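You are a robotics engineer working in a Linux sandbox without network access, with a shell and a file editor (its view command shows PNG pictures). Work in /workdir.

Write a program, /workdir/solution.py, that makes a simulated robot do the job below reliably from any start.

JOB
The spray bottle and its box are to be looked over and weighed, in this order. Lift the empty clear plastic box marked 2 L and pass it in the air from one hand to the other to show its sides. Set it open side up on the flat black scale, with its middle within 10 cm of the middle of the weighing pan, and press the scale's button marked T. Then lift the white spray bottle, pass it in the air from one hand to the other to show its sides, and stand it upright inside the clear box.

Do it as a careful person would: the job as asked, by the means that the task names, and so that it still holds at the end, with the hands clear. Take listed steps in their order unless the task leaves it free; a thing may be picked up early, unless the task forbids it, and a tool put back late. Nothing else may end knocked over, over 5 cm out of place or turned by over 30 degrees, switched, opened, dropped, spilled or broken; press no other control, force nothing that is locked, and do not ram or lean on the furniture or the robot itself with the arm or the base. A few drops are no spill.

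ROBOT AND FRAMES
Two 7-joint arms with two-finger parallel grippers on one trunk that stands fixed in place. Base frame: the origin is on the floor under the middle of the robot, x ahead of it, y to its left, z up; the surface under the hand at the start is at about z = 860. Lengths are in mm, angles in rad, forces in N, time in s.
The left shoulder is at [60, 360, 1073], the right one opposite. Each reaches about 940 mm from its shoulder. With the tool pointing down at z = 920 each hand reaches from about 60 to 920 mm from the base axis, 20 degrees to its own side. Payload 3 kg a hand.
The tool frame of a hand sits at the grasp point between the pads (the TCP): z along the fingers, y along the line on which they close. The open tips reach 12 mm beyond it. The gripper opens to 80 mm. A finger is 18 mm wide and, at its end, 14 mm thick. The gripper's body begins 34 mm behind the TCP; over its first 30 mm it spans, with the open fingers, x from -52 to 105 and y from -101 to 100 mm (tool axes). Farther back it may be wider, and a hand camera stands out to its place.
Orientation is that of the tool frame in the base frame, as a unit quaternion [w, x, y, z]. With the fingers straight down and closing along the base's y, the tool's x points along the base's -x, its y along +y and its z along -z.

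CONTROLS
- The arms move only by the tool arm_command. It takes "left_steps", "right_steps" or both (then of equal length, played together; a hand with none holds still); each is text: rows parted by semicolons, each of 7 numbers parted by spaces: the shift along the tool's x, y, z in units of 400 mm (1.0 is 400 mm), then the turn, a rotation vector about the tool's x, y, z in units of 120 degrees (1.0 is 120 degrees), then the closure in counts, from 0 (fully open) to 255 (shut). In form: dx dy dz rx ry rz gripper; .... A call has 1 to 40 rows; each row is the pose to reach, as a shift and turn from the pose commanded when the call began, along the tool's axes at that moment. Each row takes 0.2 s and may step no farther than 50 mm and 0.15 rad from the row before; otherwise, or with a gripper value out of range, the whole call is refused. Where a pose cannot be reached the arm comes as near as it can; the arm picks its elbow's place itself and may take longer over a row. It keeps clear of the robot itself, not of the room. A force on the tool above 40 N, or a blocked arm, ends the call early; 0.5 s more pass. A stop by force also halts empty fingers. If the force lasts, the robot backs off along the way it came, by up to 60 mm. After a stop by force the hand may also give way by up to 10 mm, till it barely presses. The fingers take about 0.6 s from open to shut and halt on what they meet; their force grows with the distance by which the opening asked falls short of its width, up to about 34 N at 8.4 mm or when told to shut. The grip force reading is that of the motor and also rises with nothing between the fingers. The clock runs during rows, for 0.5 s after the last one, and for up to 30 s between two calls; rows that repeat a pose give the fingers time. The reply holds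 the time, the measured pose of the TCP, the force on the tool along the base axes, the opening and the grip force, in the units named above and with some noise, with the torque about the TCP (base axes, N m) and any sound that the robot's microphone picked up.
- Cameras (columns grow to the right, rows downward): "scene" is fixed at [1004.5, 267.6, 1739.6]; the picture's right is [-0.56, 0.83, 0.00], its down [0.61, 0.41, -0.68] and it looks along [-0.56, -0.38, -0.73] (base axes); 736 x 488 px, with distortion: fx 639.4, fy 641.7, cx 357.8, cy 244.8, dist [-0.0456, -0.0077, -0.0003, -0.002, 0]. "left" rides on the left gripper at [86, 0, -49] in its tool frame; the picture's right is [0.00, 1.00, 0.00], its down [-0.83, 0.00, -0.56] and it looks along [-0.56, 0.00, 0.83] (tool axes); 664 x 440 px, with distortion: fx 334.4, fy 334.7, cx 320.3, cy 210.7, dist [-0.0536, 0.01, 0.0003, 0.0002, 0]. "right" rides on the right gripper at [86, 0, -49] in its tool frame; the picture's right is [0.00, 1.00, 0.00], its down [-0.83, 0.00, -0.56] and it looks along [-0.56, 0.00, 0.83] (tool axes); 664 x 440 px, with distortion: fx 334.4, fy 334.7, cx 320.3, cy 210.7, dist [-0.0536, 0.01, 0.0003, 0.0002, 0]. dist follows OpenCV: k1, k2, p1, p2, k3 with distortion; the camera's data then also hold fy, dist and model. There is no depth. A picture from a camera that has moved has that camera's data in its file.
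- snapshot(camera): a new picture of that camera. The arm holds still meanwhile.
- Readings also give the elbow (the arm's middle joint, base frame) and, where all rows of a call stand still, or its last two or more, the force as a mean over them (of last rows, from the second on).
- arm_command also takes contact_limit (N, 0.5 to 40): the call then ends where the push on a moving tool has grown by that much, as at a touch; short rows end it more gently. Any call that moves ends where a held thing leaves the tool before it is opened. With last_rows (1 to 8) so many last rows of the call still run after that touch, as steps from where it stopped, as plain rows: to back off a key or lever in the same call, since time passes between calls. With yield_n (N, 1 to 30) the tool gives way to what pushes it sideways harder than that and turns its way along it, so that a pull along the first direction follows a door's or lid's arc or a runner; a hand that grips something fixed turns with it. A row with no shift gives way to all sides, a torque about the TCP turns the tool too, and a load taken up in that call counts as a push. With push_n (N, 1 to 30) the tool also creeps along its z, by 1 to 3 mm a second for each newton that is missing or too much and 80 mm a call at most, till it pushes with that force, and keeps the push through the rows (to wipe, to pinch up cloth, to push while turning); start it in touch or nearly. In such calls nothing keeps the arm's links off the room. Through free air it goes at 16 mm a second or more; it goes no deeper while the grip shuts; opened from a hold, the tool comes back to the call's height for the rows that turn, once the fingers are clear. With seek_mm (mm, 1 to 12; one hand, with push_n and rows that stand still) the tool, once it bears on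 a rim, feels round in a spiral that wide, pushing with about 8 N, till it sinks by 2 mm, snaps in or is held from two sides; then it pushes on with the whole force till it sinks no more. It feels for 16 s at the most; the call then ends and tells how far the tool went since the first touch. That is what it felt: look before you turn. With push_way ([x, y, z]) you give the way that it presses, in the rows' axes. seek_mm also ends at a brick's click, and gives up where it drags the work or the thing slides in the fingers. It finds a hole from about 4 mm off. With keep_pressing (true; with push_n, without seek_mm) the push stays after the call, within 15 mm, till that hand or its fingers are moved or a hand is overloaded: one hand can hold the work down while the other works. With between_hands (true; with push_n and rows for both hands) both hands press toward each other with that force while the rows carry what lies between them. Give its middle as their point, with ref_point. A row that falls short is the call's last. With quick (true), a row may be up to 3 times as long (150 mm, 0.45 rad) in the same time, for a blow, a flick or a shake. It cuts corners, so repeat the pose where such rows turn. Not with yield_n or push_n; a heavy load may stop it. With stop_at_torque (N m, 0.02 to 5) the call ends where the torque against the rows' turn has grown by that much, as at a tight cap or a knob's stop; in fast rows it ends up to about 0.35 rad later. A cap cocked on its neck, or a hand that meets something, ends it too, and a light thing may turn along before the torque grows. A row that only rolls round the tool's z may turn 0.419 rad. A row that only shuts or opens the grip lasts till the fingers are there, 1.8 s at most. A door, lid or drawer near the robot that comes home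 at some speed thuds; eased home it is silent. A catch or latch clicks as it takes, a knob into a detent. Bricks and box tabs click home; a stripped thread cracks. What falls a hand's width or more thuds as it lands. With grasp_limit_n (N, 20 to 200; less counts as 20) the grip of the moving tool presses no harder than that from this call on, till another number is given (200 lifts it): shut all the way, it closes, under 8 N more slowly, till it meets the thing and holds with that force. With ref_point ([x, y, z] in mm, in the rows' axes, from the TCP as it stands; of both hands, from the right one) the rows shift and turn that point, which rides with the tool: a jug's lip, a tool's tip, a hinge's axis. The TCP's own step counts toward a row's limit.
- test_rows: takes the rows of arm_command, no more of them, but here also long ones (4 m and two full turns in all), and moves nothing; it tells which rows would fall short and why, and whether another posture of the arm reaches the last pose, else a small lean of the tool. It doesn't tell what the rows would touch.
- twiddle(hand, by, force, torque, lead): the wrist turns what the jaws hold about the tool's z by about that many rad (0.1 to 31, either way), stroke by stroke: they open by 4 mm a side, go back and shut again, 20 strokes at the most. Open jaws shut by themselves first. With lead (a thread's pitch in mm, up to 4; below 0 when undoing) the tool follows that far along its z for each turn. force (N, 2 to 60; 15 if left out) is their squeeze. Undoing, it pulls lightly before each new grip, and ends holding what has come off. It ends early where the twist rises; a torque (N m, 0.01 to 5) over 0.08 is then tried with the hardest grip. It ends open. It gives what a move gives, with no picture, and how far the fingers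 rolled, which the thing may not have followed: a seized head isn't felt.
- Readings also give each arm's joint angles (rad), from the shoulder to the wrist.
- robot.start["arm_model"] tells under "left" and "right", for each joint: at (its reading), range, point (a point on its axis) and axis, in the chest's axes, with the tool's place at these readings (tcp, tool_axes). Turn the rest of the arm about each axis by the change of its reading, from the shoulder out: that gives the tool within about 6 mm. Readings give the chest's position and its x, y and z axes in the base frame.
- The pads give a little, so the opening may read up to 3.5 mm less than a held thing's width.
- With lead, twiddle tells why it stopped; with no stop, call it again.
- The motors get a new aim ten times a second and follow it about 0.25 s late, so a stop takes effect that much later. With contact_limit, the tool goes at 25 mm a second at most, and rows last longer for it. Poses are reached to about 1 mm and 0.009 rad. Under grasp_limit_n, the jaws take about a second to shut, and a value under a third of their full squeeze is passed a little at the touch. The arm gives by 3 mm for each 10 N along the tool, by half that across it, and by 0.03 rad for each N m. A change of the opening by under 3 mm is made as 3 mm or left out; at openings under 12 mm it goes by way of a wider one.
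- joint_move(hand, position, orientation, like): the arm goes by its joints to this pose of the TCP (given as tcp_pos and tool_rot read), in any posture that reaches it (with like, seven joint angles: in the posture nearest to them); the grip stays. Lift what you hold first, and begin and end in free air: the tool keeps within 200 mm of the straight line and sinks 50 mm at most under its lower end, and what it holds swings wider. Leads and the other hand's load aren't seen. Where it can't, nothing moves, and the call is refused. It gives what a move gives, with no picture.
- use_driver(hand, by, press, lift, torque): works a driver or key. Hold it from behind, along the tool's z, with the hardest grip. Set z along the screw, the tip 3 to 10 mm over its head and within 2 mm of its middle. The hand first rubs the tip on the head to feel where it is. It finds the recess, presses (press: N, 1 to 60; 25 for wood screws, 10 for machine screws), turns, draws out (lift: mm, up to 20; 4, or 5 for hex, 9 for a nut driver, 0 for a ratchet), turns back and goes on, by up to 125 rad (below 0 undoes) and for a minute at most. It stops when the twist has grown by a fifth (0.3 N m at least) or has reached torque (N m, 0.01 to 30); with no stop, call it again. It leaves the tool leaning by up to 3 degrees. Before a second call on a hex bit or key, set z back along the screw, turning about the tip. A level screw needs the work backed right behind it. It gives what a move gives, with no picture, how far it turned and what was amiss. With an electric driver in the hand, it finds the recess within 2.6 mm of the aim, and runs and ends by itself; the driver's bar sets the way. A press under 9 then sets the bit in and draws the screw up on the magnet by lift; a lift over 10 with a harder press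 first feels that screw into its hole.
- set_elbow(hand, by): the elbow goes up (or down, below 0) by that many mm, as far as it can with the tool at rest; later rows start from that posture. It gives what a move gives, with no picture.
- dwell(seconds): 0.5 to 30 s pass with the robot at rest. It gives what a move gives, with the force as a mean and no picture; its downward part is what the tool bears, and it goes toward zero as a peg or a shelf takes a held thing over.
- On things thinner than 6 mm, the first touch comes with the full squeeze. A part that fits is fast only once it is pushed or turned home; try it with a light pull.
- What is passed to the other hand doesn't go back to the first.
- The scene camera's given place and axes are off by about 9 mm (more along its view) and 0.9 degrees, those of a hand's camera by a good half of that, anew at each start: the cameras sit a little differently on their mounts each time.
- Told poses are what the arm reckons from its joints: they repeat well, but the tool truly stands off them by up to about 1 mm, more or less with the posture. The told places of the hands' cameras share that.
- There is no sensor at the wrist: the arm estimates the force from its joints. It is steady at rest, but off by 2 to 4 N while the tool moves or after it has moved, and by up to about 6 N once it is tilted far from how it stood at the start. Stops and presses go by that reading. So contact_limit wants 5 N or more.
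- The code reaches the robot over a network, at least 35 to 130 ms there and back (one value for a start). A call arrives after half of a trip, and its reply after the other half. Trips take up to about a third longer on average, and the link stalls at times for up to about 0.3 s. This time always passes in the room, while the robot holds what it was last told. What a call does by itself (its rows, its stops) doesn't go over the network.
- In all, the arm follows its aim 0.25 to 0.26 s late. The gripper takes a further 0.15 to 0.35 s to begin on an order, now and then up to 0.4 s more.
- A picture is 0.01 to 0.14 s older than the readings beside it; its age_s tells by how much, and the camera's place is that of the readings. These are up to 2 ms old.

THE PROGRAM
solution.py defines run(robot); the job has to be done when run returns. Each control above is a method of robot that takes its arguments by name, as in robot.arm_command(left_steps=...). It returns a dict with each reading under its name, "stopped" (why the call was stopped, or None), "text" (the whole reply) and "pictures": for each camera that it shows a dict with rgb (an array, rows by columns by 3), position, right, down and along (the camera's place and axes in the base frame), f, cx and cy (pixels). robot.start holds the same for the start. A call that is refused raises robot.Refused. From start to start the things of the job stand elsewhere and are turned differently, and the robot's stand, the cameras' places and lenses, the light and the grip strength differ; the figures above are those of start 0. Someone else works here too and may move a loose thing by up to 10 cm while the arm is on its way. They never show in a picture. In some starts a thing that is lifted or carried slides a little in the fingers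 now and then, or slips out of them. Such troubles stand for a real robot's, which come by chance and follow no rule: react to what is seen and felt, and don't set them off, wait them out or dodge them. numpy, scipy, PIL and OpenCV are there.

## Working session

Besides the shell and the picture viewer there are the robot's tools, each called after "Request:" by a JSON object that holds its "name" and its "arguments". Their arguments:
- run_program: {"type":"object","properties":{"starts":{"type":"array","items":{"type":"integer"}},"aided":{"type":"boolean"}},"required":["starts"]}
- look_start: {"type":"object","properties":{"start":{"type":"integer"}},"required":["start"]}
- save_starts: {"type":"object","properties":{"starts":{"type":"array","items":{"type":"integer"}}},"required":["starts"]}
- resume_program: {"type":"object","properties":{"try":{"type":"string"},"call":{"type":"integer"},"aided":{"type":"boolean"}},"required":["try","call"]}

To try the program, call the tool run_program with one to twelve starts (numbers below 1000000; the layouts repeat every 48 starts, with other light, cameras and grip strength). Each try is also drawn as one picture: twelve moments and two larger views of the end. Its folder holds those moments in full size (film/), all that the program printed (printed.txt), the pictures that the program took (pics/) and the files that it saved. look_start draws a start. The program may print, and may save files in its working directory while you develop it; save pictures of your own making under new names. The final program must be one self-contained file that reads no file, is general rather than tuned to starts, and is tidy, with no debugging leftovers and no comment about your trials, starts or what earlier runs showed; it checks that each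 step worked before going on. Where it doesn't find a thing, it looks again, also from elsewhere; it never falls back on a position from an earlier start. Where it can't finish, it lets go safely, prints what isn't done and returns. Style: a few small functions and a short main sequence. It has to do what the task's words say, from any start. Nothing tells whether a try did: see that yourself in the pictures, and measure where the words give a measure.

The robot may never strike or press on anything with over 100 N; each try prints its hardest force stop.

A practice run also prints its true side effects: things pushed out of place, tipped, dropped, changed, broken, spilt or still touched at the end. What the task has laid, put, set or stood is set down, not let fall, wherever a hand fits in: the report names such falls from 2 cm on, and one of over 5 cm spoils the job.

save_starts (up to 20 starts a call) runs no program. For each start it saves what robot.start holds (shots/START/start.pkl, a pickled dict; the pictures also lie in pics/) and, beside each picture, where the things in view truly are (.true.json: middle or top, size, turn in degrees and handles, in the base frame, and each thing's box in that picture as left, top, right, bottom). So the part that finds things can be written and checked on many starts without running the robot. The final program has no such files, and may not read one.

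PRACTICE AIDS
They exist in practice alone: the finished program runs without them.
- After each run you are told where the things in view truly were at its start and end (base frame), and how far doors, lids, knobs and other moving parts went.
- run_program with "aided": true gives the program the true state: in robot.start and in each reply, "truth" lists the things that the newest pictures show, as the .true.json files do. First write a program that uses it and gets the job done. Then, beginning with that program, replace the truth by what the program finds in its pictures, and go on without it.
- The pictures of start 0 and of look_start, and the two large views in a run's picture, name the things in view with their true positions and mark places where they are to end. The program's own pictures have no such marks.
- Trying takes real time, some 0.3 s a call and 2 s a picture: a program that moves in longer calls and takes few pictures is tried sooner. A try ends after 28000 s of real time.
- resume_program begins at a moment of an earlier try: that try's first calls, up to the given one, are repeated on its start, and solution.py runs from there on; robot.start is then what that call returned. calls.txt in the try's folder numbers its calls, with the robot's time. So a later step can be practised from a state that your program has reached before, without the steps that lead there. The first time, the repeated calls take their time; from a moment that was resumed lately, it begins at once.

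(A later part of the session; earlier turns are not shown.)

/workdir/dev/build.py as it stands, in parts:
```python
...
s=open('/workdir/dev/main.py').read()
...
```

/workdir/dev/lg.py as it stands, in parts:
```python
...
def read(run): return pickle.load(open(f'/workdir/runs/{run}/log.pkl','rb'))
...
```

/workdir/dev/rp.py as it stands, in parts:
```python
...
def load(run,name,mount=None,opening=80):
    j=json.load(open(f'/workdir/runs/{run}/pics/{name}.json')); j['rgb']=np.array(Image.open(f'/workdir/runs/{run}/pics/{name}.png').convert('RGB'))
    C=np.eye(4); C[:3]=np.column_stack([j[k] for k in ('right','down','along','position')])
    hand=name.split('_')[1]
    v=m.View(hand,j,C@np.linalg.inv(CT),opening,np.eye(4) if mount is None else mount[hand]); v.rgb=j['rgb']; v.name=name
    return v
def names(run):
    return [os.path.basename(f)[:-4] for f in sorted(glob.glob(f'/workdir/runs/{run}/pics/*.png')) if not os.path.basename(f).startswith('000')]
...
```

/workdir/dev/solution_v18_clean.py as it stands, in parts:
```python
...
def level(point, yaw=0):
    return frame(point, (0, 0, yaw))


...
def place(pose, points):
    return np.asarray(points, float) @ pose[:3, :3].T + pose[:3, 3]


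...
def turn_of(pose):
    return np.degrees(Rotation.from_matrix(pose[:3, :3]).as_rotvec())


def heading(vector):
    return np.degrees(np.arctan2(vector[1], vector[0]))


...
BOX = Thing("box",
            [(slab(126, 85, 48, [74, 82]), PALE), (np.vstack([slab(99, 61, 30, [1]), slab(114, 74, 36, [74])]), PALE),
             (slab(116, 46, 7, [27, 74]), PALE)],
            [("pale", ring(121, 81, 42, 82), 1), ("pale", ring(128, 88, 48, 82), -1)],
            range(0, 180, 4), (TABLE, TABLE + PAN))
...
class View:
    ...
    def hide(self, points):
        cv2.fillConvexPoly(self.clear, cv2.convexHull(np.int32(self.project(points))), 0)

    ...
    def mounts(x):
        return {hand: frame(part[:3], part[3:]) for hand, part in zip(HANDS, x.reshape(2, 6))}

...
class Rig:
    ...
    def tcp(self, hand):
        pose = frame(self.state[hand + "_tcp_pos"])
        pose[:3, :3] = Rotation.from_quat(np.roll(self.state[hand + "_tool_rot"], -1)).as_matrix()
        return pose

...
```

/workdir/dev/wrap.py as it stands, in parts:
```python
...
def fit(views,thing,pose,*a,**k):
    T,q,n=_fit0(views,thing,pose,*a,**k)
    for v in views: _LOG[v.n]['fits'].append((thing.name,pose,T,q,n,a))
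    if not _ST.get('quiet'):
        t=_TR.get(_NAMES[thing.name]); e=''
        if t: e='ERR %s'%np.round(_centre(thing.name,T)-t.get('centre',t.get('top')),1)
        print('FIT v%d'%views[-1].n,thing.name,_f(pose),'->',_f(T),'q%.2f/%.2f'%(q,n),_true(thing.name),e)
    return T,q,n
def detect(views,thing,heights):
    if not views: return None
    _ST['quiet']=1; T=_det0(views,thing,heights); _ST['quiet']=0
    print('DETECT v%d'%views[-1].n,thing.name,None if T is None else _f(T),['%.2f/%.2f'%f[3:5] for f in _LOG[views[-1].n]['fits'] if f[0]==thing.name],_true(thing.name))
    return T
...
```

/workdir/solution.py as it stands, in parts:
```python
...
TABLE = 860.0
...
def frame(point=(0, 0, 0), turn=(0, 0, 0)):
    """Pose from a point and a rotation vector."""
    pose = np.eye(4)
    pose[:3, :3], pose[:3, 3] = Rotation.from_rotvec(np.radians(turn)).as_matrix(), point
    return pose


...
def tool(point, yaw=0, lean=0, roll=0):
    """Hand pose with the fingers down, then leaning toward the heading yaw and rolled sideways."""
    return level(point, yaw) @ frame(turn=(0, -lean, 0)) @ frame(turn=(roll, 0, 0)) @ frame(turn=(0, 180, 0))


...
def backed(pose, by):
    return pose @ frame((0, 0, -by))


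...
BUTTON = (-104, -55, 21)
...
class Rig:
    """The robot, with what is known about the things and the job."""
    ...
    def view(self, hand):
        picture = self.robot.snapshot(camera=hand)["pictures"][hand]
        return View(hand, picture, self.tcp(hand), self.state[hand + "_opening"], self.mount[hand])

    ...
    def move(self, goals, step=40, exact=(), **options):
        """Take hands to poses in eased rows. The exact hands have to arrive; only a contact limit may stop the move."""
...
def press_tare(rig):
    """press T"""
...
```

View /workdir/out/a.png

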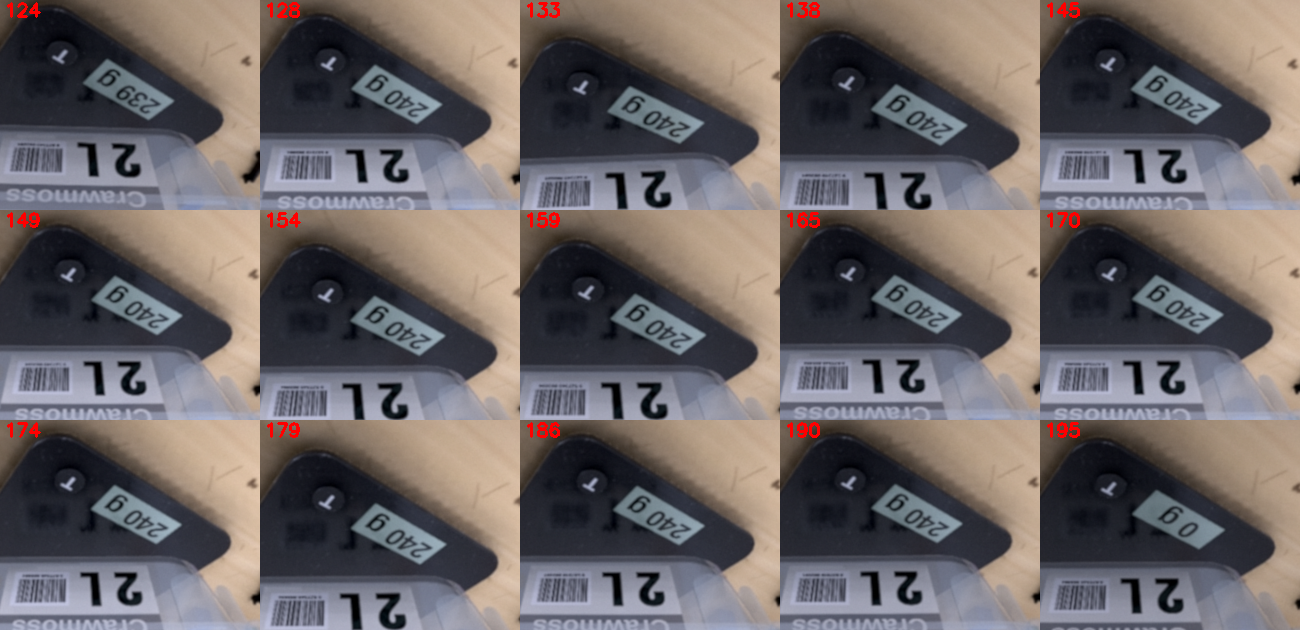

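View /workdir/out/s071.png

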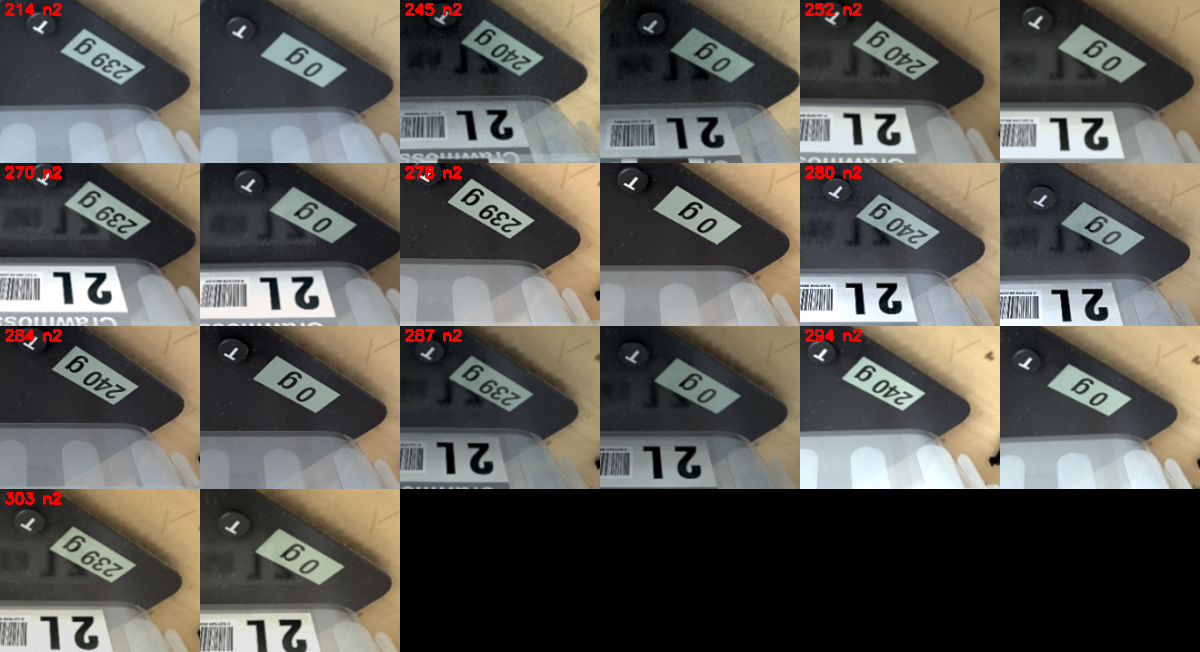

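```bash
cd /workdir && ls dev; cat dev/build.py; ls dev/probe*; cat $(ls -t dev/probe*.py | head -1); head -30 runs/072_start311/calls.txt; tail -5 runs/072_start311/calls.txt
```

```text
aided1.py
aided2.py
build.py
cal1.py
cal2.py
chk1.py
common.py
data.py
fall.py
faults.py
ik.py
kin.py
lg.py
lib0.py
lib1.py
main.py
main_v1.py
main_v10.py
main_v11.py
main_v12.py
main_v13.py
main_v14.py
main_v15.py
main_v16.py
main_v17.py
main_v18.py
main_v2.py
main_v3.py
main_v4.py
main_v5.py
main_v6.py
main_v7_failed.py
main_v8.py
main_v9.py
probe226.py
probe252.py
probe270.py
probe287.py
probe287new.py
probe287old.py
probe303.py
probe303a.py
probe303b.py
probe75.py
probe93.py
probe93b.py
probe_box.py
probe_fall.py
probe_fall2.py
probe_loop.py
probe_teal.py
resume93.py
rp.py
sheet.py
solution_v12_clean.py
solution_v13_clean.py
solution_v16_clean.py
solution_v17_clean.py
solution_v18_clean.py
stat.py
t1.py
t10.py
t11.py
t12.py
t13.py
t14.py
t15.py
t16.py
t17.py
t18.py
t19.py
t2.py
t20.py
t21.py
t22.py
t23.py
t24.py
t25.py
t26.py
t27.py
t287.py
t3.py
t30.py
t4.py
t5.py
t6.py
t7.py
t8.py
t9.py
v1.py
v2.py
v3.py
v4.py
v5.py
v6.py
vis.py
wrap.py
import sys
s=open('/workdir/dev/main.py').read()
if len(sys.argv)>1: s+=open('/workdir/dev/wrap.py').read()
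open('/workdir/solution.py','w').write(s)
dev/probe226.py
dev/probe252.py
dev/probe270.py
dev/probe287.py
dev/probe287new.py
dev/probe287old.py
dev/probe303.py
dev/probe303a.py
dev/probe303b.py
dev/probe75.py
dev/probe93.py
dev/probe93b.py
dev/probe_box.py
dev/probe_fall.py
dev/probe_fall2.py
dev/probe_loop.py
dev/probe_teal.py

_c0=Rig.carry
def _c(s,hand,*a,**k):
    try: return _c0(s,hand,*a,**k)
    finally:
        if hand in s.held: _tell(s,hand)
Rig.carry=_c
_pb0=pass_box
def _first(rig):
    """pass the box"""
    if not _ST.get('begun'):
        _ST['begun']=1; raise Trouble('askew (replayed)')
    _pb0(rig)
    rig.done.add(pass_box)
    print('GIVE-UP TEST: release only'); release(rig)
JOB=tuple(_first if j is pass_box else j for j in JOB); pass_box=_first
1 2.0 s arm_command
2 4.1 s arm_command
3 7.1 s arm_command
4 7.1 s snapshot
5 7.2 s snapshot
6 10.0 s arm_command
7 10.0 s snapshot
8 10.1 s snapshot
9 12.8 s arm_command
10 12.9 s snapshot
11 13.0 s snapshot
12 16.2 s arm_command
13 16.2 s snapshot
14 16.3 s snapshot
15 27.2 s arm_command
16 27.3 s snapshot
17 29.1 s arm_command
18 29.2 s snapshot
19 31.0 s arm_command
20 31.1 s snapshot
21 34.1 s arm_command
22 36.2 s arm_command
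23 36.3 s snapshot
24 38.5 s arm_command
25 38.5 s snapshot
26 40.9 s arm_command
27 44.2 s arm_command
28 47.3 s arm_command
29 49.3 s arm_command
30 51.6 s arm_command
211 466.6 s arm_command
212 468.5 s arm_command
213 472.5 s arm_command
214 472.5 s snapshot
215 475.3 s arm_command
```

View /workdir/runs/072_start311/film.png

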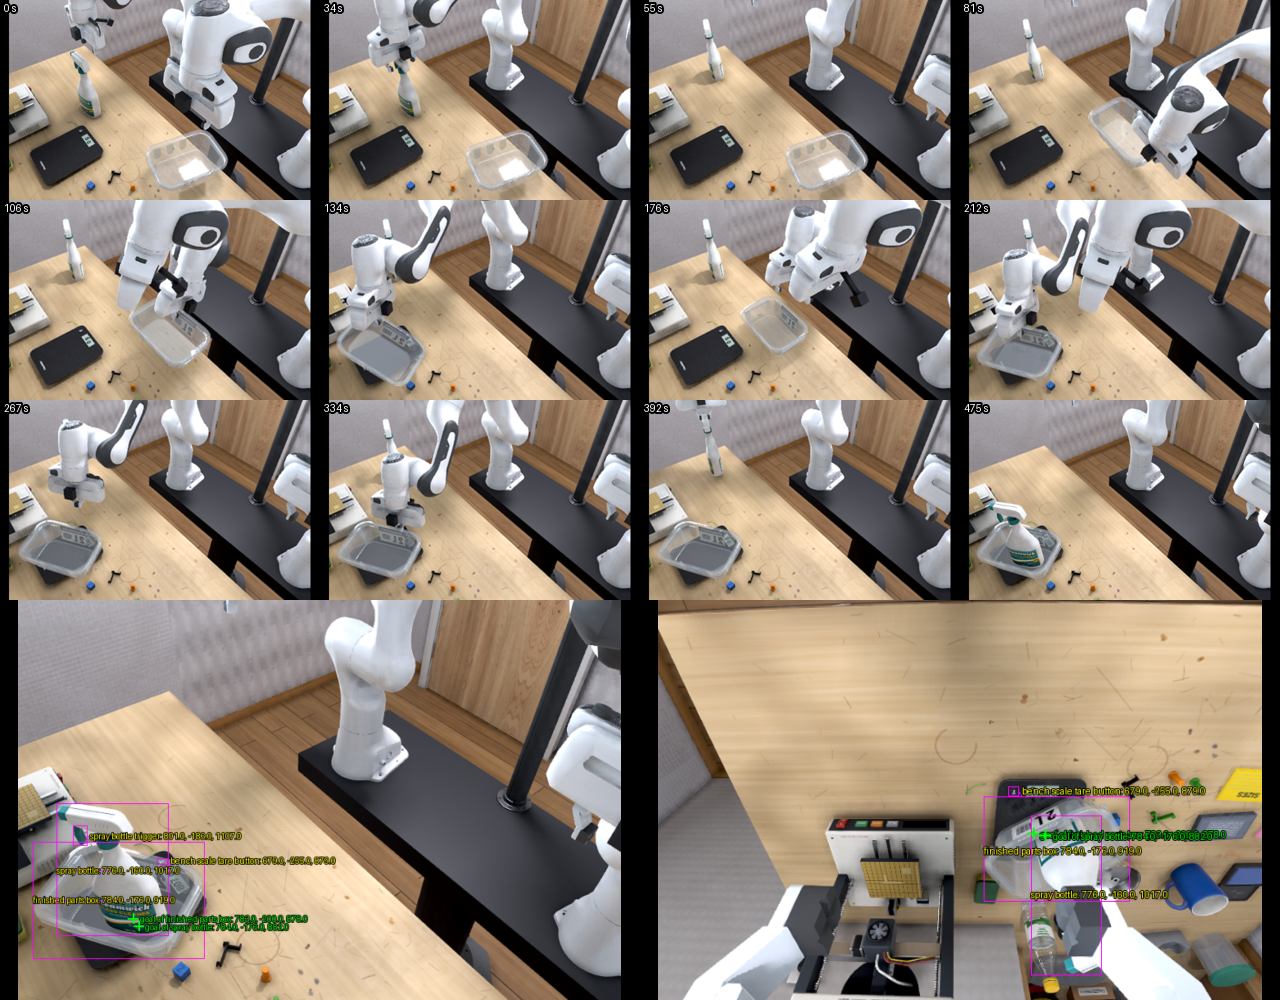

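```bash
cd /workdir && cat > /tmp/e311.py <<'EOF'
import sys; sys.path.insert(0,'/workdir/dev')
import numpy as np, cv2, json, main as m, rp
np.set_printoptions(precision=1,suppress=True)
run='072_start311'
mt=rp.mounts(run)
for h in mt: print(h, mt[h][:3,3], m.turn_of(mt[h]))
vs=[rp.load(run,n,mt) for n in rp.names(run)[:8]]
sc=m.detect(vs,m.SCALE,(m.TABLE,)); print('scale',sc[:3,3],m.heading(sc[:,0]),'button',m.place(sc,m.BUTTON))
box=m.level((784,-176,878),125)
for n in ['124','128','133','138','145','149','154','159','165','170','174','179','186','190','195']:
    v=rp.load(run,n+'_right',mt,0); v.hide(m.place(box,m.BOX.parts[1][0]))
    p,b,_=m.fit([v],m.SCALE,sc)
    print(n,'tcp',v.tcp[:3,3],'scale',p[:3,3],round(m.heading(p[:,0]),1),round(b,2),'button',m.place(p,m.BUTTON))
    sc=p
EOF
python3 /tmp/e311.py; sed -n 85,122p runs/072_start311/calls.txt; cat dev/wrap.py; cat dev/probe303a.py; cat dev/probe287new.py
```

```text
left [ 3.9 -5.1 -8.2] [ 0.2 -0.3 -0.3]
right [ 2.3 -0.9 -9.9] [-0.4 -0.6  0.2]
scale [ 782.1 -199.5  860. ] -0.2695465671853499 button [ 677.8 -254.   881. ]
124 tcp [ 660.6 -260.6 1005.9] scale [ 782.8 -200.3  860. ] 0.0 0.67 button [ 678.9 -255.4  881. ]
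128 tcp [ 660.7 -266.4 1005.6] scale [ 781.5 -205.2  860. ] -3.3 0.57 button [ 674.5 -254.   881. ]
133 tcp [ 656.4 -261.9  992.2] scale [ 783.4 -200.1  860. ] -0.1 0.68 button [ 679.3 -254.9  881. ]
138 tcp [ 663.2 -262.6  989.9] scale [ 783.2 -200.   860. ] -0.1 0.68 button [ 679.  -254.7  881. ]
145 tcp [ 660.2 -266.1 1005.5] scale [ 782.7 -200.   860. ] -0.1 0.68 button [ 678.6 -254.7  881. ]
149 tcp [ 660.2 -266.3 1005.4] scale [ 782.8 -200.4  860. ] -0.2 0.68 button [ 678.6 -255.1  881. ]
154 tcp [ 660.8 -264.2  991.5] scale [ 783.1 -199.9  860. ] -0.1 0.68 button [ 679.  -254.7  881. ]
159 tcp [ 663.4 -262.7  990.8] scale [ 783.3 -200.2  860. ] -0.2 0.68 button [ 679.1 -254.9  881. ]
165 tcp [ 660.2 -266.2 1006.3] scale [ 782.9 -200.   860. ] -0.1 0.68 button [ 678.8 -254.7  881. ]
170 tcp [ 660.2 -266.8 1004.9] scale [ 783.4 -200.   860. ] -0.1 0.68 button [ 679.3 -254.8  881. ]
174 tcp [ 660.2 -266.4 1005.8] scale [ 782.8 -200.2  860. ] -0.1 0.67 button [ 678.7 -255.   881. ]
179 tcp [ 663.5 -262.9  991.6] scale [ 783.2 -200.   860. ] -0.1 0.68 button [ 679.  -254.7  881. ]
186 tcp [ 660.  -266.4 1005.2] scale [ 783.4 -200.2  860. ] -0.2 0.67 button [ 679.2 -254.8  881. ]
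190 tcp [ 660.1 -266.5 1005.9] scale [ 782.9 -200.   860. ] -0.1 0.68 button [ 678.7 -254.7  881. ]
195 tcp [ 660.5 -265.7 1000.2] scale [ 782.6 -200.2  860. ] -0.2 0.71 button [ 678.5 -254.8  881. ]
85 192.6 s arm_command
86 192.7 s snapshot
87 197.4 s arm_command
88 201.0 s arm_command
89 204.7 s arm_command
90 208.4 s arm_command
91 208.4 s snapshot
92 212.1 s arm_command
93 214.3 s arm_command
94 216.7 s arm_command
95 216.7 s snapshot
96 221.0 s arm_command
97 225.0 s arm_command
98 225.0 s snapshot
99 229.9 s arm_command
100 232.6 s arm_command
101 234.5 s arm_command
102 234.6 s snapshot
103 239.4 s arm_command
104 242.6 s arm_command
105 244.5 s arm_command
106 244.6 s snapshot
107 249.0 s arm_command
108 252.4 s arm_command
109 254.4 s arm_command
110 254.4 s snapshot
111 256.4 s arm_command
112 258.8 s arm_command
113 261.2 s arm_command
114 263.7 s arm_command
115 267.1 s arm_command
116 267.1 s snapshot
117 272.0 s arm_command
118 274.8 s arm_command
119 276.7 s arm_command
120 276.8 s snapshot
121 281.7 s arm_command
122 284.8 s arm_command


# ======== dev wrapper (not part of the final program)
import pickle as _pk, time as _tm
_LOG=[]; _TR={}; _ST={'step':''}
_NAMES={'box':'finished parts box','bottle':'spray bottle','scale':'bench scale pan'}
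def _f(T): return '(%.0f %.0f %.0f y%.0f t%.1f)'%(*T[:3,3],heading(T[:,0]),np.degrees(np.arccos(min(1,abs(T[2,2])))))
def _true(name):
    t=_TR.get(_NAMES[name])
    if not t: return ''
    if name=='scale': return 'true %s'%t['top']
    return 'true %s y%s t%s'%(t['centre'],t['yaw'],t['tilt'])
def _centre(name,T): return place(T,{'box':(0,0,41),'bottle':(3.5,0,135),'scale':(0,0,18)}[name])
_send0,_fit0,_cal0,_run0,_det0=Rig.send,fit,calibrate,run,detect
def _send(s,paths,**o):
    try: return _send0(s,paths,**o)
    finally:
        st=s.state
        for h,p in paths.items():
            d=inv(p[-1])@s.tcp(h)
            print(' ',h[0],st['t'],np.round(st[h+'_tcp_pos']).astype(int),'e%.0f/%.1f'%(norm(d[:3,3]),norm(turn_of(d))),'Fz',st[h+'_contact_force'][2],'op',st[h+'_opening'],'q',' '.join('%.1f'%q for q in st[h+'_joint angles']),o.get('contact_limit',''),(st['stopped'] or '').replace('the force on the tool changed by as much as was asked','TOUCH').split('; the commanded')[0])
        if 'heard' in st['text']: print('  HEARD',st['text'].split('heard')[-1][:80])
Rig.send=_send
def _view(s,hand):
    r=s.robot.snapshot(camera=hand); pic=r['pictures'][hand]
    _TR.clear(); _TR.update({t['name']:t for t in r.get('truth',[])})
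    v=View(hand,pic,s.tcp(hand),s.state[hand+'_opening'],s.mount[hand]); v.n=len(_LOG)
    _LOG.append(dict(hand=hand,pic=pic,tcp=s.tcp(hand),opening=s.state[hand+'_opening'],mount=s.mount[hand],truth=dict(_TR),step=_ST['step'],fits=[]))
    return v
Rig.view=_view
def fit(views,thing,pose,*a,**k):
    T,q,n=_fit0(views,thing,pose,*a,**k)
    for v in views: _LOG[v.n]['fits'].append((thing.name,pose,T,q,n,a))
    if not _ST.get('quiet'):
        t=_TR.get(_NAMES[thing.name]); e=''
        if t: e='ERR %s'%np.round(_centre(thing.name,T)-t.get('centre',t.get('top')),1)
        print('FIT v%d'%views[-1].n,thing.name,_f(pose),'->',_f(T),'q%.2f/%.2f'%(q,n),_true(thing.name),e)
    return T,q,n
def detect(views,thing,heights):
    if not views: return None
    _ST['quiet']=1; T=_det0(views,thing,heights); _ST['quiet']=0
    print('DETECT v%d'%views[-1].n,thing.name,None if T is None else _f(T),['%.2f/%.2f'%f[3:5] for f in _LOG[views[-1].n]['fits'] if f[0]==thing.name],_true(thing.name))
    return T
def calibrate(views):
    m=_cal0(views); print('CAL',[np.round(np.r_[m[h][:3,3],turn_of(m[h])],1).tolist() for h in HANDS])
    for v in views: _LOG[v.n]['mount']=m[v.hand]
    return m
def _named(f):
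    def g(rig): _ST['step']=f.__name__; print('STEP',f.__name__); return f(rig)
    g.__doc__=f.__doc__; return g
JOB=tuple(_named(f) for f in JOB); survey,clear_way,pass_box,set_box,press_tare,pass_bottle,stand_bottle,check_end=JOB
def run(robot):
    try: _run0(robot)
    finally: _pk.dump(_LOG,open('log.pkl','wb')); print(' '*3000)
_hm0=head_moved
def head_moved(before,after,bottle):
    r=_hm0(before,after,bottle); c=(after.log-before.log)[after.clear<before.clear]; t=_TR.get('spray bottle')
    print('HEAD %.2f'%np.mean(abs(c-np.median(c,0)).max(1)>0.25),r,len(c),'slide %.0f'%(bottle[2,3]+135-t['centre'][2]) if t else '')
    return r

def run(robot):
    rig=Rig(robot); _tell(rig)
    for z in (70,60,52,46,40,34,28,20,12,4,-2):
        rig.move({'left':level((568,30,TABLE+z),90)@BOX_END.pose},10); _tell(rig)
        if rig.state['left_contact_force'][2]>28: break
    print(' '*3000)

_c0=Rig.carry
def _c(s,hand,*a,**k):
    try: return _c0(s,hand,*a,**k)
    finally: _tell(s)
Rig.carry=_c
_run2=run
_sb0=set_box
def _first(rig):
    """set the box on the scale"""
    if not _ST.get('begun'):
        _ST['begun']=1; raise Trouble('askew (replayed)')
    _sb0(rig)
JOB=tuple(_first if j is set_box else j for j in JOB); set_box=_first
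```

```bash
cd /workdir && python3 - <<'EOF'
import pickle, numpy as np
mt=pickle.load(open('/workdir/out/mount_072_start311.pkl','rb'))
open('/workdir/dev/probe311.py','w').write('''

def _setup(robot):
    rig=Rig(robot)
    rig.mount={h:np.array(v) for h,v in %r.items()}
    rig.at['scale']=level((782.8,-200.3,TABLE),0); rig.at['box']=level((784,-176,878),125); rig.at['bottle']=level((520,-600,TABLE),250)
    rig.closure['right']=255
    return rig
_s1=Rig.send
def _s2(s,paths,**o):
    try: return _s1(s,paths,**o)
    finally: print('     aim',np.round(paths['right'][-1][:3,3],1),len(paths['right']),'tcp',s.state['right_tcp_pos'],'F',s.state['right_contact_force'],'T',s.state['right_wrist_torque'],'elbow',s.state['right_elbow'],s.state['stopped'])
Rig.send=_s2
def run(robot):
    rig=_setup(robot)
    try: press_tare(rig)
    except Trouble as e: print('TROUBLE',e)
    print(' '*3000)
''' % {h:np.round(v,6).tolist() for h,v in mt.items()})
EOF
python3 dev/build.py dev && cat dev/probe311.py >> solution.py
```

```text
(no output)
```

Request:
{"name": "resume_program", "arguments": {"try": "072_start311", "call": 98, "aided": true}}

```text
start 311: the program ran to its end; ended at 263 s after 16 calls; force stops 0; side effects: none; picture: runs/073_start311/film.png
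truly, at the start (base frame, mm): finished parts box middle [471.0, 106.0, 901.0], turned 164.0 degrees; bench scale pan top [783.0, -200.0, 878.0], turned -90.0 degrees; bench scale tare button middle [679.0, -255.0, 879.0], slid to -0.0 (shut 0.0, open 2.0); spray bottle middle [588.0, -348.0, 995.0], turned 95.0 degrees; tray top [471.0, 106.0, 864.0], turned 164.0 degrees; spray bottle trigger middle [591.0, -385.0, 1085.0], turned to -0.0 degrees (shut 0.0, open 20.0); filament scrap middle [683.0, -328.0, 861.0], turned -60.0 degrees; thick printed peg middle [655.0, 55.0, 875.0], turned -90.0 degrees; printer file button middle [752.0, -494.0, 889.0], slid to -0.0 (shut 0.0, open 2.0); printed peg middle [670.0, 105.0, 875.0], turned -90.0 degrees; printer heat button middle [752.0, -526.0, 889.0], slid to -0.0 (shut 0.0, open 2.0); printer print button middle [752.0, -558.0, 889.0], slid to -0.0 (shut 0.0, open 2.0); index card middle [680.0, 235.0, 861.0], turned -94.0 degrees; print head middle [891.0, -501.0, 1080.0], slid to 90.0 (shut 0.0, open 100.0); printed hook middle [681.0, -16.0, 864.0], turned -140.0 degrees; printer power switch middle [751.0, -598.0, 888.0], turned to -11.0 degrees (shut -11.0, open 11.0)
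truly, at the end (base frame, mm): finished parts box middle [780.0, -173.0, 919.0], turned -55.0 degrees; bench scale pan top [783.0, -200.0, 878.0], turned -90.0 degrees; bench scale tare button middle [679.0, -255.0, 879.0], slid to -0.0 (shut 0.0, open 2.0); spray bottle middle [521.0, -604.0, 995.0], turned 70.0 degrees; tray top [780.0, -173.0, 882.0], turned -55.0 degrees; spray bottle trigger middle [508.0, -639.0, 1085.0], turned to -0.0 degrees (shut 0.0, open 20.0)
truly, parts that move: bench scale tare button slides from 0 (shut) to 2 (open) mm: -0 at the start, -0 to 2 on the way, -0 at the end; spray bottle trigger turns from 0 (shut) to 20 (open) degrees: -0 at the start, -0 to -0 on the way, -0 at the end; printer file button slides from 0 (shut) to 2 (open) mm: -0 at the start, -0 to -0 on the way, -0 at the end; printer heat button slides from 0 (shut) to 2 (open) mm: -0 at the start, -0 to -0 on the way, -0 at the end; printer print button slides from 0 (shut) to 2 (open) mm: -0 at the start, -0 to -0 on the way, -0 at the end; print head slides from 0 (shut) to 100 (open) mm: 90 at the start, 90 to 90 on the way, 90 at the end; printer power switch turns from -11 (shut) to 11 (open) degrees: -11 at the start, -11 to -11 on the way, -11 at the end; print bed slides from -32 (shut) to 32 (open) mm: 0 at the start, 0 to 0 on the way, 0 at the end
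```

```bash
cd /workdir && cp dev/solution_v18_clean.py solution.py; cat runs/073_start311/printed.txt | cut -c1-330
```

```text
STEP press_tare
  r 226.6 [ 661 -268 1006] e1/0.2 Fz 0.2 op 0.0 q 0.0 0.2 0.1 2.1 0.2 0.7 -0.6  
     aim [ 660.8 -267.9 1006.4] 5 tcp [661.0, -267.9, 1005.7] F [-0.8, 1.4, 0.2] T [-0.07, -0.07, -0.07] elbow [189.9, -347.9, 1371.9] None
FIT v0 scale (783 -200 860 y0 t0.0) -> (783 -200 860 y-0 t0.0) q0.67/0.32 true [783.0, -200.0, 878.0] ERR [ 0.1 -0.1 -0. ]
  r 231.6 [ 684 -251  904] e2/0.7 Fz 2.7 op 0.0 q 0.0 0.4 0.1 2.1 0.1 0.5 -0.6 14 
     aim [ 683.7 -251.5  902.8] 9 tcp [684.3, -251.1, 904.4] F [0.0, 2.5, 2.7] T [0.01, -0.06, 0.11] elbow [256.2, -341.8, 1333.0] None
  r 234.3 [ 686 -251  903] e14/2.2 Fz 2.6 op 0.0 q 0.0 0.4 0.1 2.1 0.2 0.4 -0.6 18 stopped in row 11 (right hand): TOUCH
     aim [ 683.7 -251.5  888.8] 12 tcp [685.5, -251.0, 903.1] F [-0.9, 3.2, 2.6] T [-0.06, -0.17, -0.13] elbow [257.2, -344.0, 1333.1] stopped in row 11 (right hand): the force on the tool changed by as much as was asked; the commanded pose now lies on the row's line, as far along as the tool got
  r 236.4 [ 662 -268 1006] e1/0.2 Fz -0.8 op 0.0 q 0.0 0.2 0.1 2.1 0.1 0.7 -0.6  
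     aim [ 660.9 -267.4 1006.4] 7 tcp [661.9, -267.6, 1005.8] F [0.8, 1.4, -0.8] T [0.0, 0.03, -0.03] elbow [191.0, -347.9, 1372.1] None
FIT v1 scale (783 -200 860 y-0 t0.0) -> (783 -200 860 y-0 t0.0) q0.68/0.33 true [783.0, -200.0, 878.0] ERR [-0.1 -0.3 -0. ]
  r 241.3 [ 684 -252  904] e1/0.1 Fz 4.1 op 0.0 q 0.0 0.4 0.1 2.1 0.1 0.5 -0.6 14 
     aim [ 683.5 -251.6  902.8] 9 tcp [684.0, -251.5, 904.0] F [-0.6, 1.6, 4.1] T [0.13, -0.14, 0.15] elbow [257.0, -342.9, 1332.9] None
  r 244.5 [ 686 -251  902] e15/3.0 Fz 3.4 op 0.0 q -0.0 0.4 0.2 2.1 0.2 0.4 -0.6 24 stopped in row 13 (right hand): TOUCH
     aim [ 683.5 -251.6  886.8] 13 tcp [685.9, -250.8, 901.7] F [-0.5, 1.8, 3.4] T [-0.02, -0.05, 0.06] elbow [258.0, -347.0, 1332.0] stopped in row 13 (right hand): the force on the tool changed by as much as was asked; the commanded pose now lies on the row's line, as far along as the tool got
  r 246.5 [ 661 -267 1006] e1/0.4 Fz 0.6 op 0.0 q -0.0 0.2 0.1 2.1 0.1 0.7 -0.6  
     aim [ 660.7 -267.5 1006.4] 7 tcp [661.0, -267.3, 1005.7] F [-1.6, 1.6, 0.6] T [0.04, -0.21, 0.03] elbow [190.1, -349.0, 1372.1] None
FIT v2 scale (783 -200 860 y-0 t0.0) -> (782 -205 860 y-3 t0.0) q0.57/0.28 true [783.0, -200.0, 878.0] ERR [-1.3 -5.2 -0. ]
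  r 251.4 [ 680 -252  903] e1/0.5 Fz -0.1 op 0.0 q 0.0 0.4 0.1 2.1 0.1 0.5 -0.5 14 
     aim [ 679.6 -250.8  902.8] 9 tcp [680.0, -251.5, 902.9] F [0.1, 1.5, -0.1] T [0.1, -0.05, -0.07] elbow [255.0, -342.0, 1335.0] None
  r 254.8 [ 680 -252  892] e9/0.5 Fz 17.1 op 0.0 q 0.0 0.4 0.1 2.1 0.1 0.4 -0.5 33 
  HEARD : click
     aim [ 679.6 -250.8  883.8] 14 tcp [679.6, -251.9, 892.4] F [-5.1, 1.2, 17.1] T [-0.01, 0.19, -0.03] elbow [260.0, -342.1, 1329.8] None
  r 256.7 [ 656 -266  997] e9/0.5 Fz 0.2 op 0.0 q 0.0 0.2 0.1 2.1 0.1 0.6 -0.5  
     aim [ 655.9 -265.4 1006.4] 7 tcp [656.2, -266.2, 997.0] F [0.4, 2.4, 0.2] T [-0.18, 0.02, -0.13] elbow [189.9, -348.1, 1372.1] None
FIT v3 scale (782 -205 860 y-3 t0.0) -> (783 -200 860 y0 t0.0) q0.71/0.34 true [783.0, -200.0, 878.0] ERR [ 0.2  0.1 -0. ]
  r 259.6 [ 656 -267 1271] e1/0.4 Fz 0.9 op 0.0 q -0.0 0.0 0.1 1.6 0.1 1.3 -0.4  
     aim [ 656.2 -266.2 1270. ] 11 tcp [655.9, -267.0, 1270.9] F [1.1, 2.5, 0.9] T [-0.08, 0.18, -0.02] elbow [145.1, -349.9, 1388.1] None
  r 262.5 [ 440 -372 1300] e2/0.4 Fz 1.3 op 80.2 q -0.1 -0.5 0.1 2.0 0.0 1.7 -0.1  
     aim [ 440. -370. 1300.] 11 tcp [439.7, -371.5, 1299.8] F [0.0, 0.5, 1.3] T [0.19, -0.15, 0.03] elbow [-23.1, -345.0, 1388.2] None
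                                                                                                                                                                                                                                                                                                                                          
```

```bash
cd /workdir
python3 - <<'EOF'
s=open('/workdir/dev/probe311.py').read()
s=s[:s.index('_s1=Rig.send')]+'''
def _box(rig):
    rig.view('right'); t=_TR.get('finished parts box'); return (t['centre'],t['yaw'],t['tilt']) if t else None
def run(robot):
    rig=_setup(robot)
    def on(h,lean,fw=0): return rig.at['scale']@level(np.add(BUTTON,(0,0,h)),35)@tool((fw,0,0),0,lean)@frame((-9,0,-12))
    print('BOX',_box(rig))
    for lean,fws in ((14,(-9,-6,-3,0,3)),(22,(0,3,6,9,12,15,18,21))):
        rig.move({'right':backed(on(3,lean,fws[0]),115)})
        for fw in fws:
            rig.move({'right':on(3,lean,fw)},10,contact_limit=8)
            print('LEAN',lean,'fw',fw,'BOX',_box(rig))
        rig.move({'right':on(3,lean,-9)},10)
        rig.move({'right':backed(on(3,lean,-9),115)})
        print('BOX',_box(rig))
    print({h:[j['range'] for j in robot.start['arm_model'][h]['joints']] for h in ['right']} if 'arm_model' in robot.start and 'joints' in robot.start['arm_model']['right'] else '')
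    print(' '*3000)
'''
open('/workdir/dev/probe311b.py','w').write(s)
EOF
python3 dev/build.py dev && cat dev/probe311b.py >> solution.py; cat dev/ik.py | head -60
```

```text
import pickle,glob,sys,numpy as np
sys.path.insert(0,'/workdir/dev'); import main as m
from scipy.optimize import least_squares
from scipy.spatial.transform import Rotation as R
st=pickle.load(open(sorted(glob.glob('/workdir/shots/*/start.pkl'))[0],'rb'))
am=st['arm_model']['right']
chest=np.array(st['chest position'])
def fk(q):
    T=np.eye(4)
    for at,p,ax,a in zip(am['at'],am['point'],am['axis'],q):
        r=R.from_rotvec(np.array(ax)*(a-at)).as_matrix(); M=np.eye(4); M[:3,:3]=r; p=np.array(p); M[:3,3]=p-r@p; T=T@M
    E=np.eye(4); E[:3,:3]=np.array(am['tool_axes']).T; E[:3,3]=am['tcp']
    return m.frame(chest)@T@E
def ik(G):
    q0=np.array([0.3,-0.3,0.3,2.8,-0.1,0.4,-0.8])
    def f(q):
        d=np.linalg.inv(G)@fk(q); return np.r_[d[:3,3],m.turn_of(d)*5,(q[2]-0.25)*5]
    s=least_squares(f,q0); return np.round(s.x,2),np.round(np.abs(s.fun[:6]).max(),2)
if __name__=='__main__':
    print(am['range'])
    for x,y in ((443,-101),(443,30),(443,-140),(443,-172),(443,-200),(463,-172),(473,-172),(493,-172)):
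        print(x,y,ik(m.level((x,y,860),90)@m.BOX_SIDE.pose),ik(m.level((x,y,905),90)@m.BOX_SIDE.pose)[0][3])
```

Request:
{"name": "resume_program", "arguments": {"try": "072_start311", "call": 98, "aided": true}}

```text
start 311: the program ran to its end; ended at 265 s after 35 calls; force stops 0; side effects: none; picture: runs/074_start311/film.png
truly, at the start (base frame, mm): finished parts box middle [471.0, 106.0, 901.0], turned 164.0 degrees; bench scale pan top [783.0, -200.0, 878.0], turned -90.0 degrees; bench scale tare button middle [679.0, -255.0, 879.0], slid to -0.0 (shut 0.0, open 2.0); spray bottle middle [588.0, -348.0, 995.0], turned 95.0 degrees; tray top [471.0, 106.0, 864.0], turned 164.0 degrees; spray bottle trigger middle [591.0, -385.0, 1085.0], turned to -0.0 degrees (shut 0.0, open 20.0); filament scrap middle [683.0, -328.0, 861.0], turned -60.0 degrees; thick printed peg middle [655.0, 55.0, 875.0], turned -90.0 degrees; printer file button middle [752.0, -494.0, 889.0], slid to -0.0 (shut 0.0, open 2.0); printed peg middle [670.0, 105.0, 875.0], turned -90.0 degrees; printer heat button middle [752.0, -526.0, 889.0], slid to -0.0 (shut 0.0, open 2.0); printer print button middle [752.0, -558.0, 889.0], slid to -0.0 (shut 0.0, open 2.0); index card middle [680.0, 235.0, 861.0], turned -94.0 degrees; print head middle [891.0, -501.0, 1080.0], slid to 90.0 (shut 0.0, open 100.0); printed hook middle [681.0, -16.0, 864.0], turned -140.0 degrees; printer power switch middle [751.0, -598.0, 888.0], turned to -11.0 degrees (shut -11.0, open 11.0)
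truly, at the end (base frame, mm): finished parts box middle [790.0, -168.0, 919.0], turned -55.0 degrees; bench scale pan top [783.0, -200.0, 878.0], turned -90.0 degrees; bench scale tare button middle [679.0, -255.0, 879.0], slid to -0.0 (shut 0.0, open 2.0); spray bottle middle [521.0, -604.0, 995.0], turned 70.0 degrees; tray top [790.0, -168.0, 882.0], turned -55.0 degrees; filament scrap middle [683.0, -328.0, 861.0], turned -60.0 degrees; bench scale middle [765.0, -200.0, 869.0], turned -90.0 degrees; filament scrap middle [859.0, -302.0, 861.0], turned 20.0 degrees; printed hook middle [681.0, -16.0, 864.0], turned -140.0 degrees; printed test cube middle [760.0, -35.0, 870.0], turned -75.0 degrees; print bed middle [870.0, -500.0, 933.0], slid to 0.0 (shut -32.0, open 32.0); printer carriage middle [890.0, -483.0, 923.0], slid to 0.0 (shut -55.0, open 30.0); small filament printer middle [879.0, -500.0, 1030.0], turned -90.0 degrees; print head middle [891.0, -501.0, 1080.0], slid to 90.0 (shut 0.0, open 100.0); printer power switch middle [751.0, -598.0, 888.0], turned to -11.0 degrees (shut -11.0, open 11.0); thick printed peg middle [655.0, 55.0, 875.0], turned -90.0 degrees
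truly, parts that move: bench scale tare button slides from 0 (shut) to 2 (open) mm: -0 at the start, -0 to -0 on the way, -0 at the end; spray bottle trigger turns from 0 (shut) to 20 (open) degrees: -0 at the start, -0 to -0 on the way, -0 at the end; printer file button slides from 0 (shut) to 2 (open) mm: -0 at the start, -0 to -0 on the way, -0 at the end; printer heat button slides from 0 (shut) to 2 (open) mm: -0 at the start, -0 to -0 on the way, -0 at the end; printer print button slides from 0 (shut) to 2 (open) mm: -0 at the start, -0 to -0 on the way, -0 at the end; print head slides from 0 (shut) to 100 (open) mm: 90 at the start, 90 to 90 on the way, 90 at the end; printer power switch turns from -11 (shut) to 11 (open) degrees: -11 at the start, -11 to -11 on the way, -11 at the end; print bed slides from -32 (shut) to 32 (open) mm: 0 at the start, 0 to 0 on the way, 0 at the end
```

```bash
cd /workdir && cp dev/solution_v18_clean.py solution.py; cat runs/074_start311/printed.txt | cut -c1-230
```

```text
BOX ([777.0, -176.0, 919.0], -56.0, 0)
  r 226.6 [ 654 -273 1009] e0/0.2 Fz -0.7 op 0.0 q 0.0 0.1 0.1 2.1 0.2 0.7 -0.6  
  r 232.0 [ 677 -257  898] e1/0.2 Fz 0.8 op 0.0 q 0.0 0.4 0.1 2.1 0.1 0.4 -0.6 8 
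LEAN 14 fw -9 BOX ([777.0, -176.0, 919.0], -56.0, 0)
  r 233.6 [ 679 -256  898] e1/0.2 Fz 0.8 op 0.0 q 0.0 0.4 0.1 2.1 0.1 0.4 -0.6 8 
LEAN 14 fw -6 BOX ([777.0, -176.0, 919.0], -56.0, 0)
  r 235.2 [ 682 -253  898] e1/0.4 Fz 0.4 op 0.0 q 0.0 0.4 0.1 2.1 0.1 0.4 -0.6 8 
LEAN 14 fw -3 BOX ([779.0, -174.0, 919.0], -56.0, 0)
  r 236.8 [ 684 -252  898] e0/0.4 Fz -0.1 op 0.0 q 0.0 0.4 0.1 2.1 0.1 0.4 -0.6 8 
LEAN 14 fw 0 BOX ([781.0, -173.0, 919.0], -55.0, 0)
  r 238.5 [ 686 -251  898] e1/0.4 Fz 0.4 op 0.0 q 0.0 0.4 0.1 2.1 0.1 0.5 -0.6 8 
LEAN 14 fw 3 BOX ([784.0, -171.0, 919.0], -55.0, 0)
  r 240.3 [ 677 -257  898] e1/0.4 Fz 0.5 op 0.0 q 0.0 0.4 0.1 2.1 0.1 0.4 -0.6  
  r 242.3 [ 654 -273 1009] e0/0.2 Fz -0.8 op 0.0 q 0.0 0.1 0.1 2.1 0.2 0.7 -0.6  
BOX ([784.0, -171.0, 919.0], -55.0, 0)
  r 244.1 [ 647 -277 1005] e1/0.4 Fz 2.0 op 0.0 q -0.0 0.1 0.2 2.3 0.3 0.5 -0.8  
  r 249.4 [ 682 -253  898] e0/0.4 Fz 0.1 op 0.0 q 0.0 0.4 0.2 2.2 0.4 0.3 -0.8 8 
LEAN 22 fw 0 BOX ([784.0, -171.0, 919.0], -55.0, 0)
  r 251.1 [ 684 -251  899] e1/0.5 Fz -0.4 op 0.0 q 0.0 0.4 0.2 2.1 0.4 0.3 -0.8 8 
LEAN 22 fw 3 BOX ([784.0, -171.0, 919.0], -55.0, 0)
  r 252.7 [ 688 -249  898] e1/0.5 Fz 0.8 op 0.0 q 0.0 0.4 0.2 2.1 0.3 0.3 -0.8 8 
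LEAN 22 fw 6 BOX ([784.0, -171.0, 919.0], -55.0, 0)
  r 254.3 [ 690 -248  899] e1/0.5 Fz 0.4 op 0.0 q 0.0 0.4 0.2 2.1 0.3 0.3 -0.8 8 
LEAN 22 fw 9 BOX ([784.0, -171.0, 919.0], -55.0, 0)
  r 255.9 [ 693 -246  899] e1/0.3 Fz 1.2 op 0.0 q 0.0 0.4 0.2 2.1 0.3 0.3 -0.8 8 
LEAN 22 fw 12 BOX ([784.0, -171.0, 919.0], -55.0, 0)
  r 257.6 [ 694 -244  900] e1/0.3 Fz 1.0 op 0.0 q 0.0 0.4 0.2 2.1 0.3 0.3 -0.8 8 
LEAN 22 fw 15 BOX ([784.0, -171.0, 919.0], -55.0, 0)
  r 259.2 [ 697 -242  899] e1/0.4 Fz 2.9 op 0.0 q 0.0 0.4 0.2 2.1 0.3 0.3 -0.7 8 
LEAN 22 fw 18 BOX ([786.0, -169.0, 919.0], -55.0, 0)
  r 260.8 [ 700 -241  899] e2/0.4 Fz 2.3 op 0.0 q 0.0 0.4 0.2 2.1 0.3 0.3 -0.7 8 
LEAN 22 fw 21 BOX ([790.0, -168.0, 919.0], -55.0, 0)
  r 263.2 [ 675 -258  898] e1/0.4 Fz 0.8 op 0.0 q -0.0 0.4 0.2 2.2 0.4 0.3 -0.8  
  r 265.2 [ 639 -283 1005] e0/0.4 Fz 0.1 op 0.0 q -0.1 0.1 0.2 2.3 0.4 0.5 -0.8  
BOX ([790.0, -168.0, 919.0], -55.0, 0)

                                                                                                                                                                                                                                      
```

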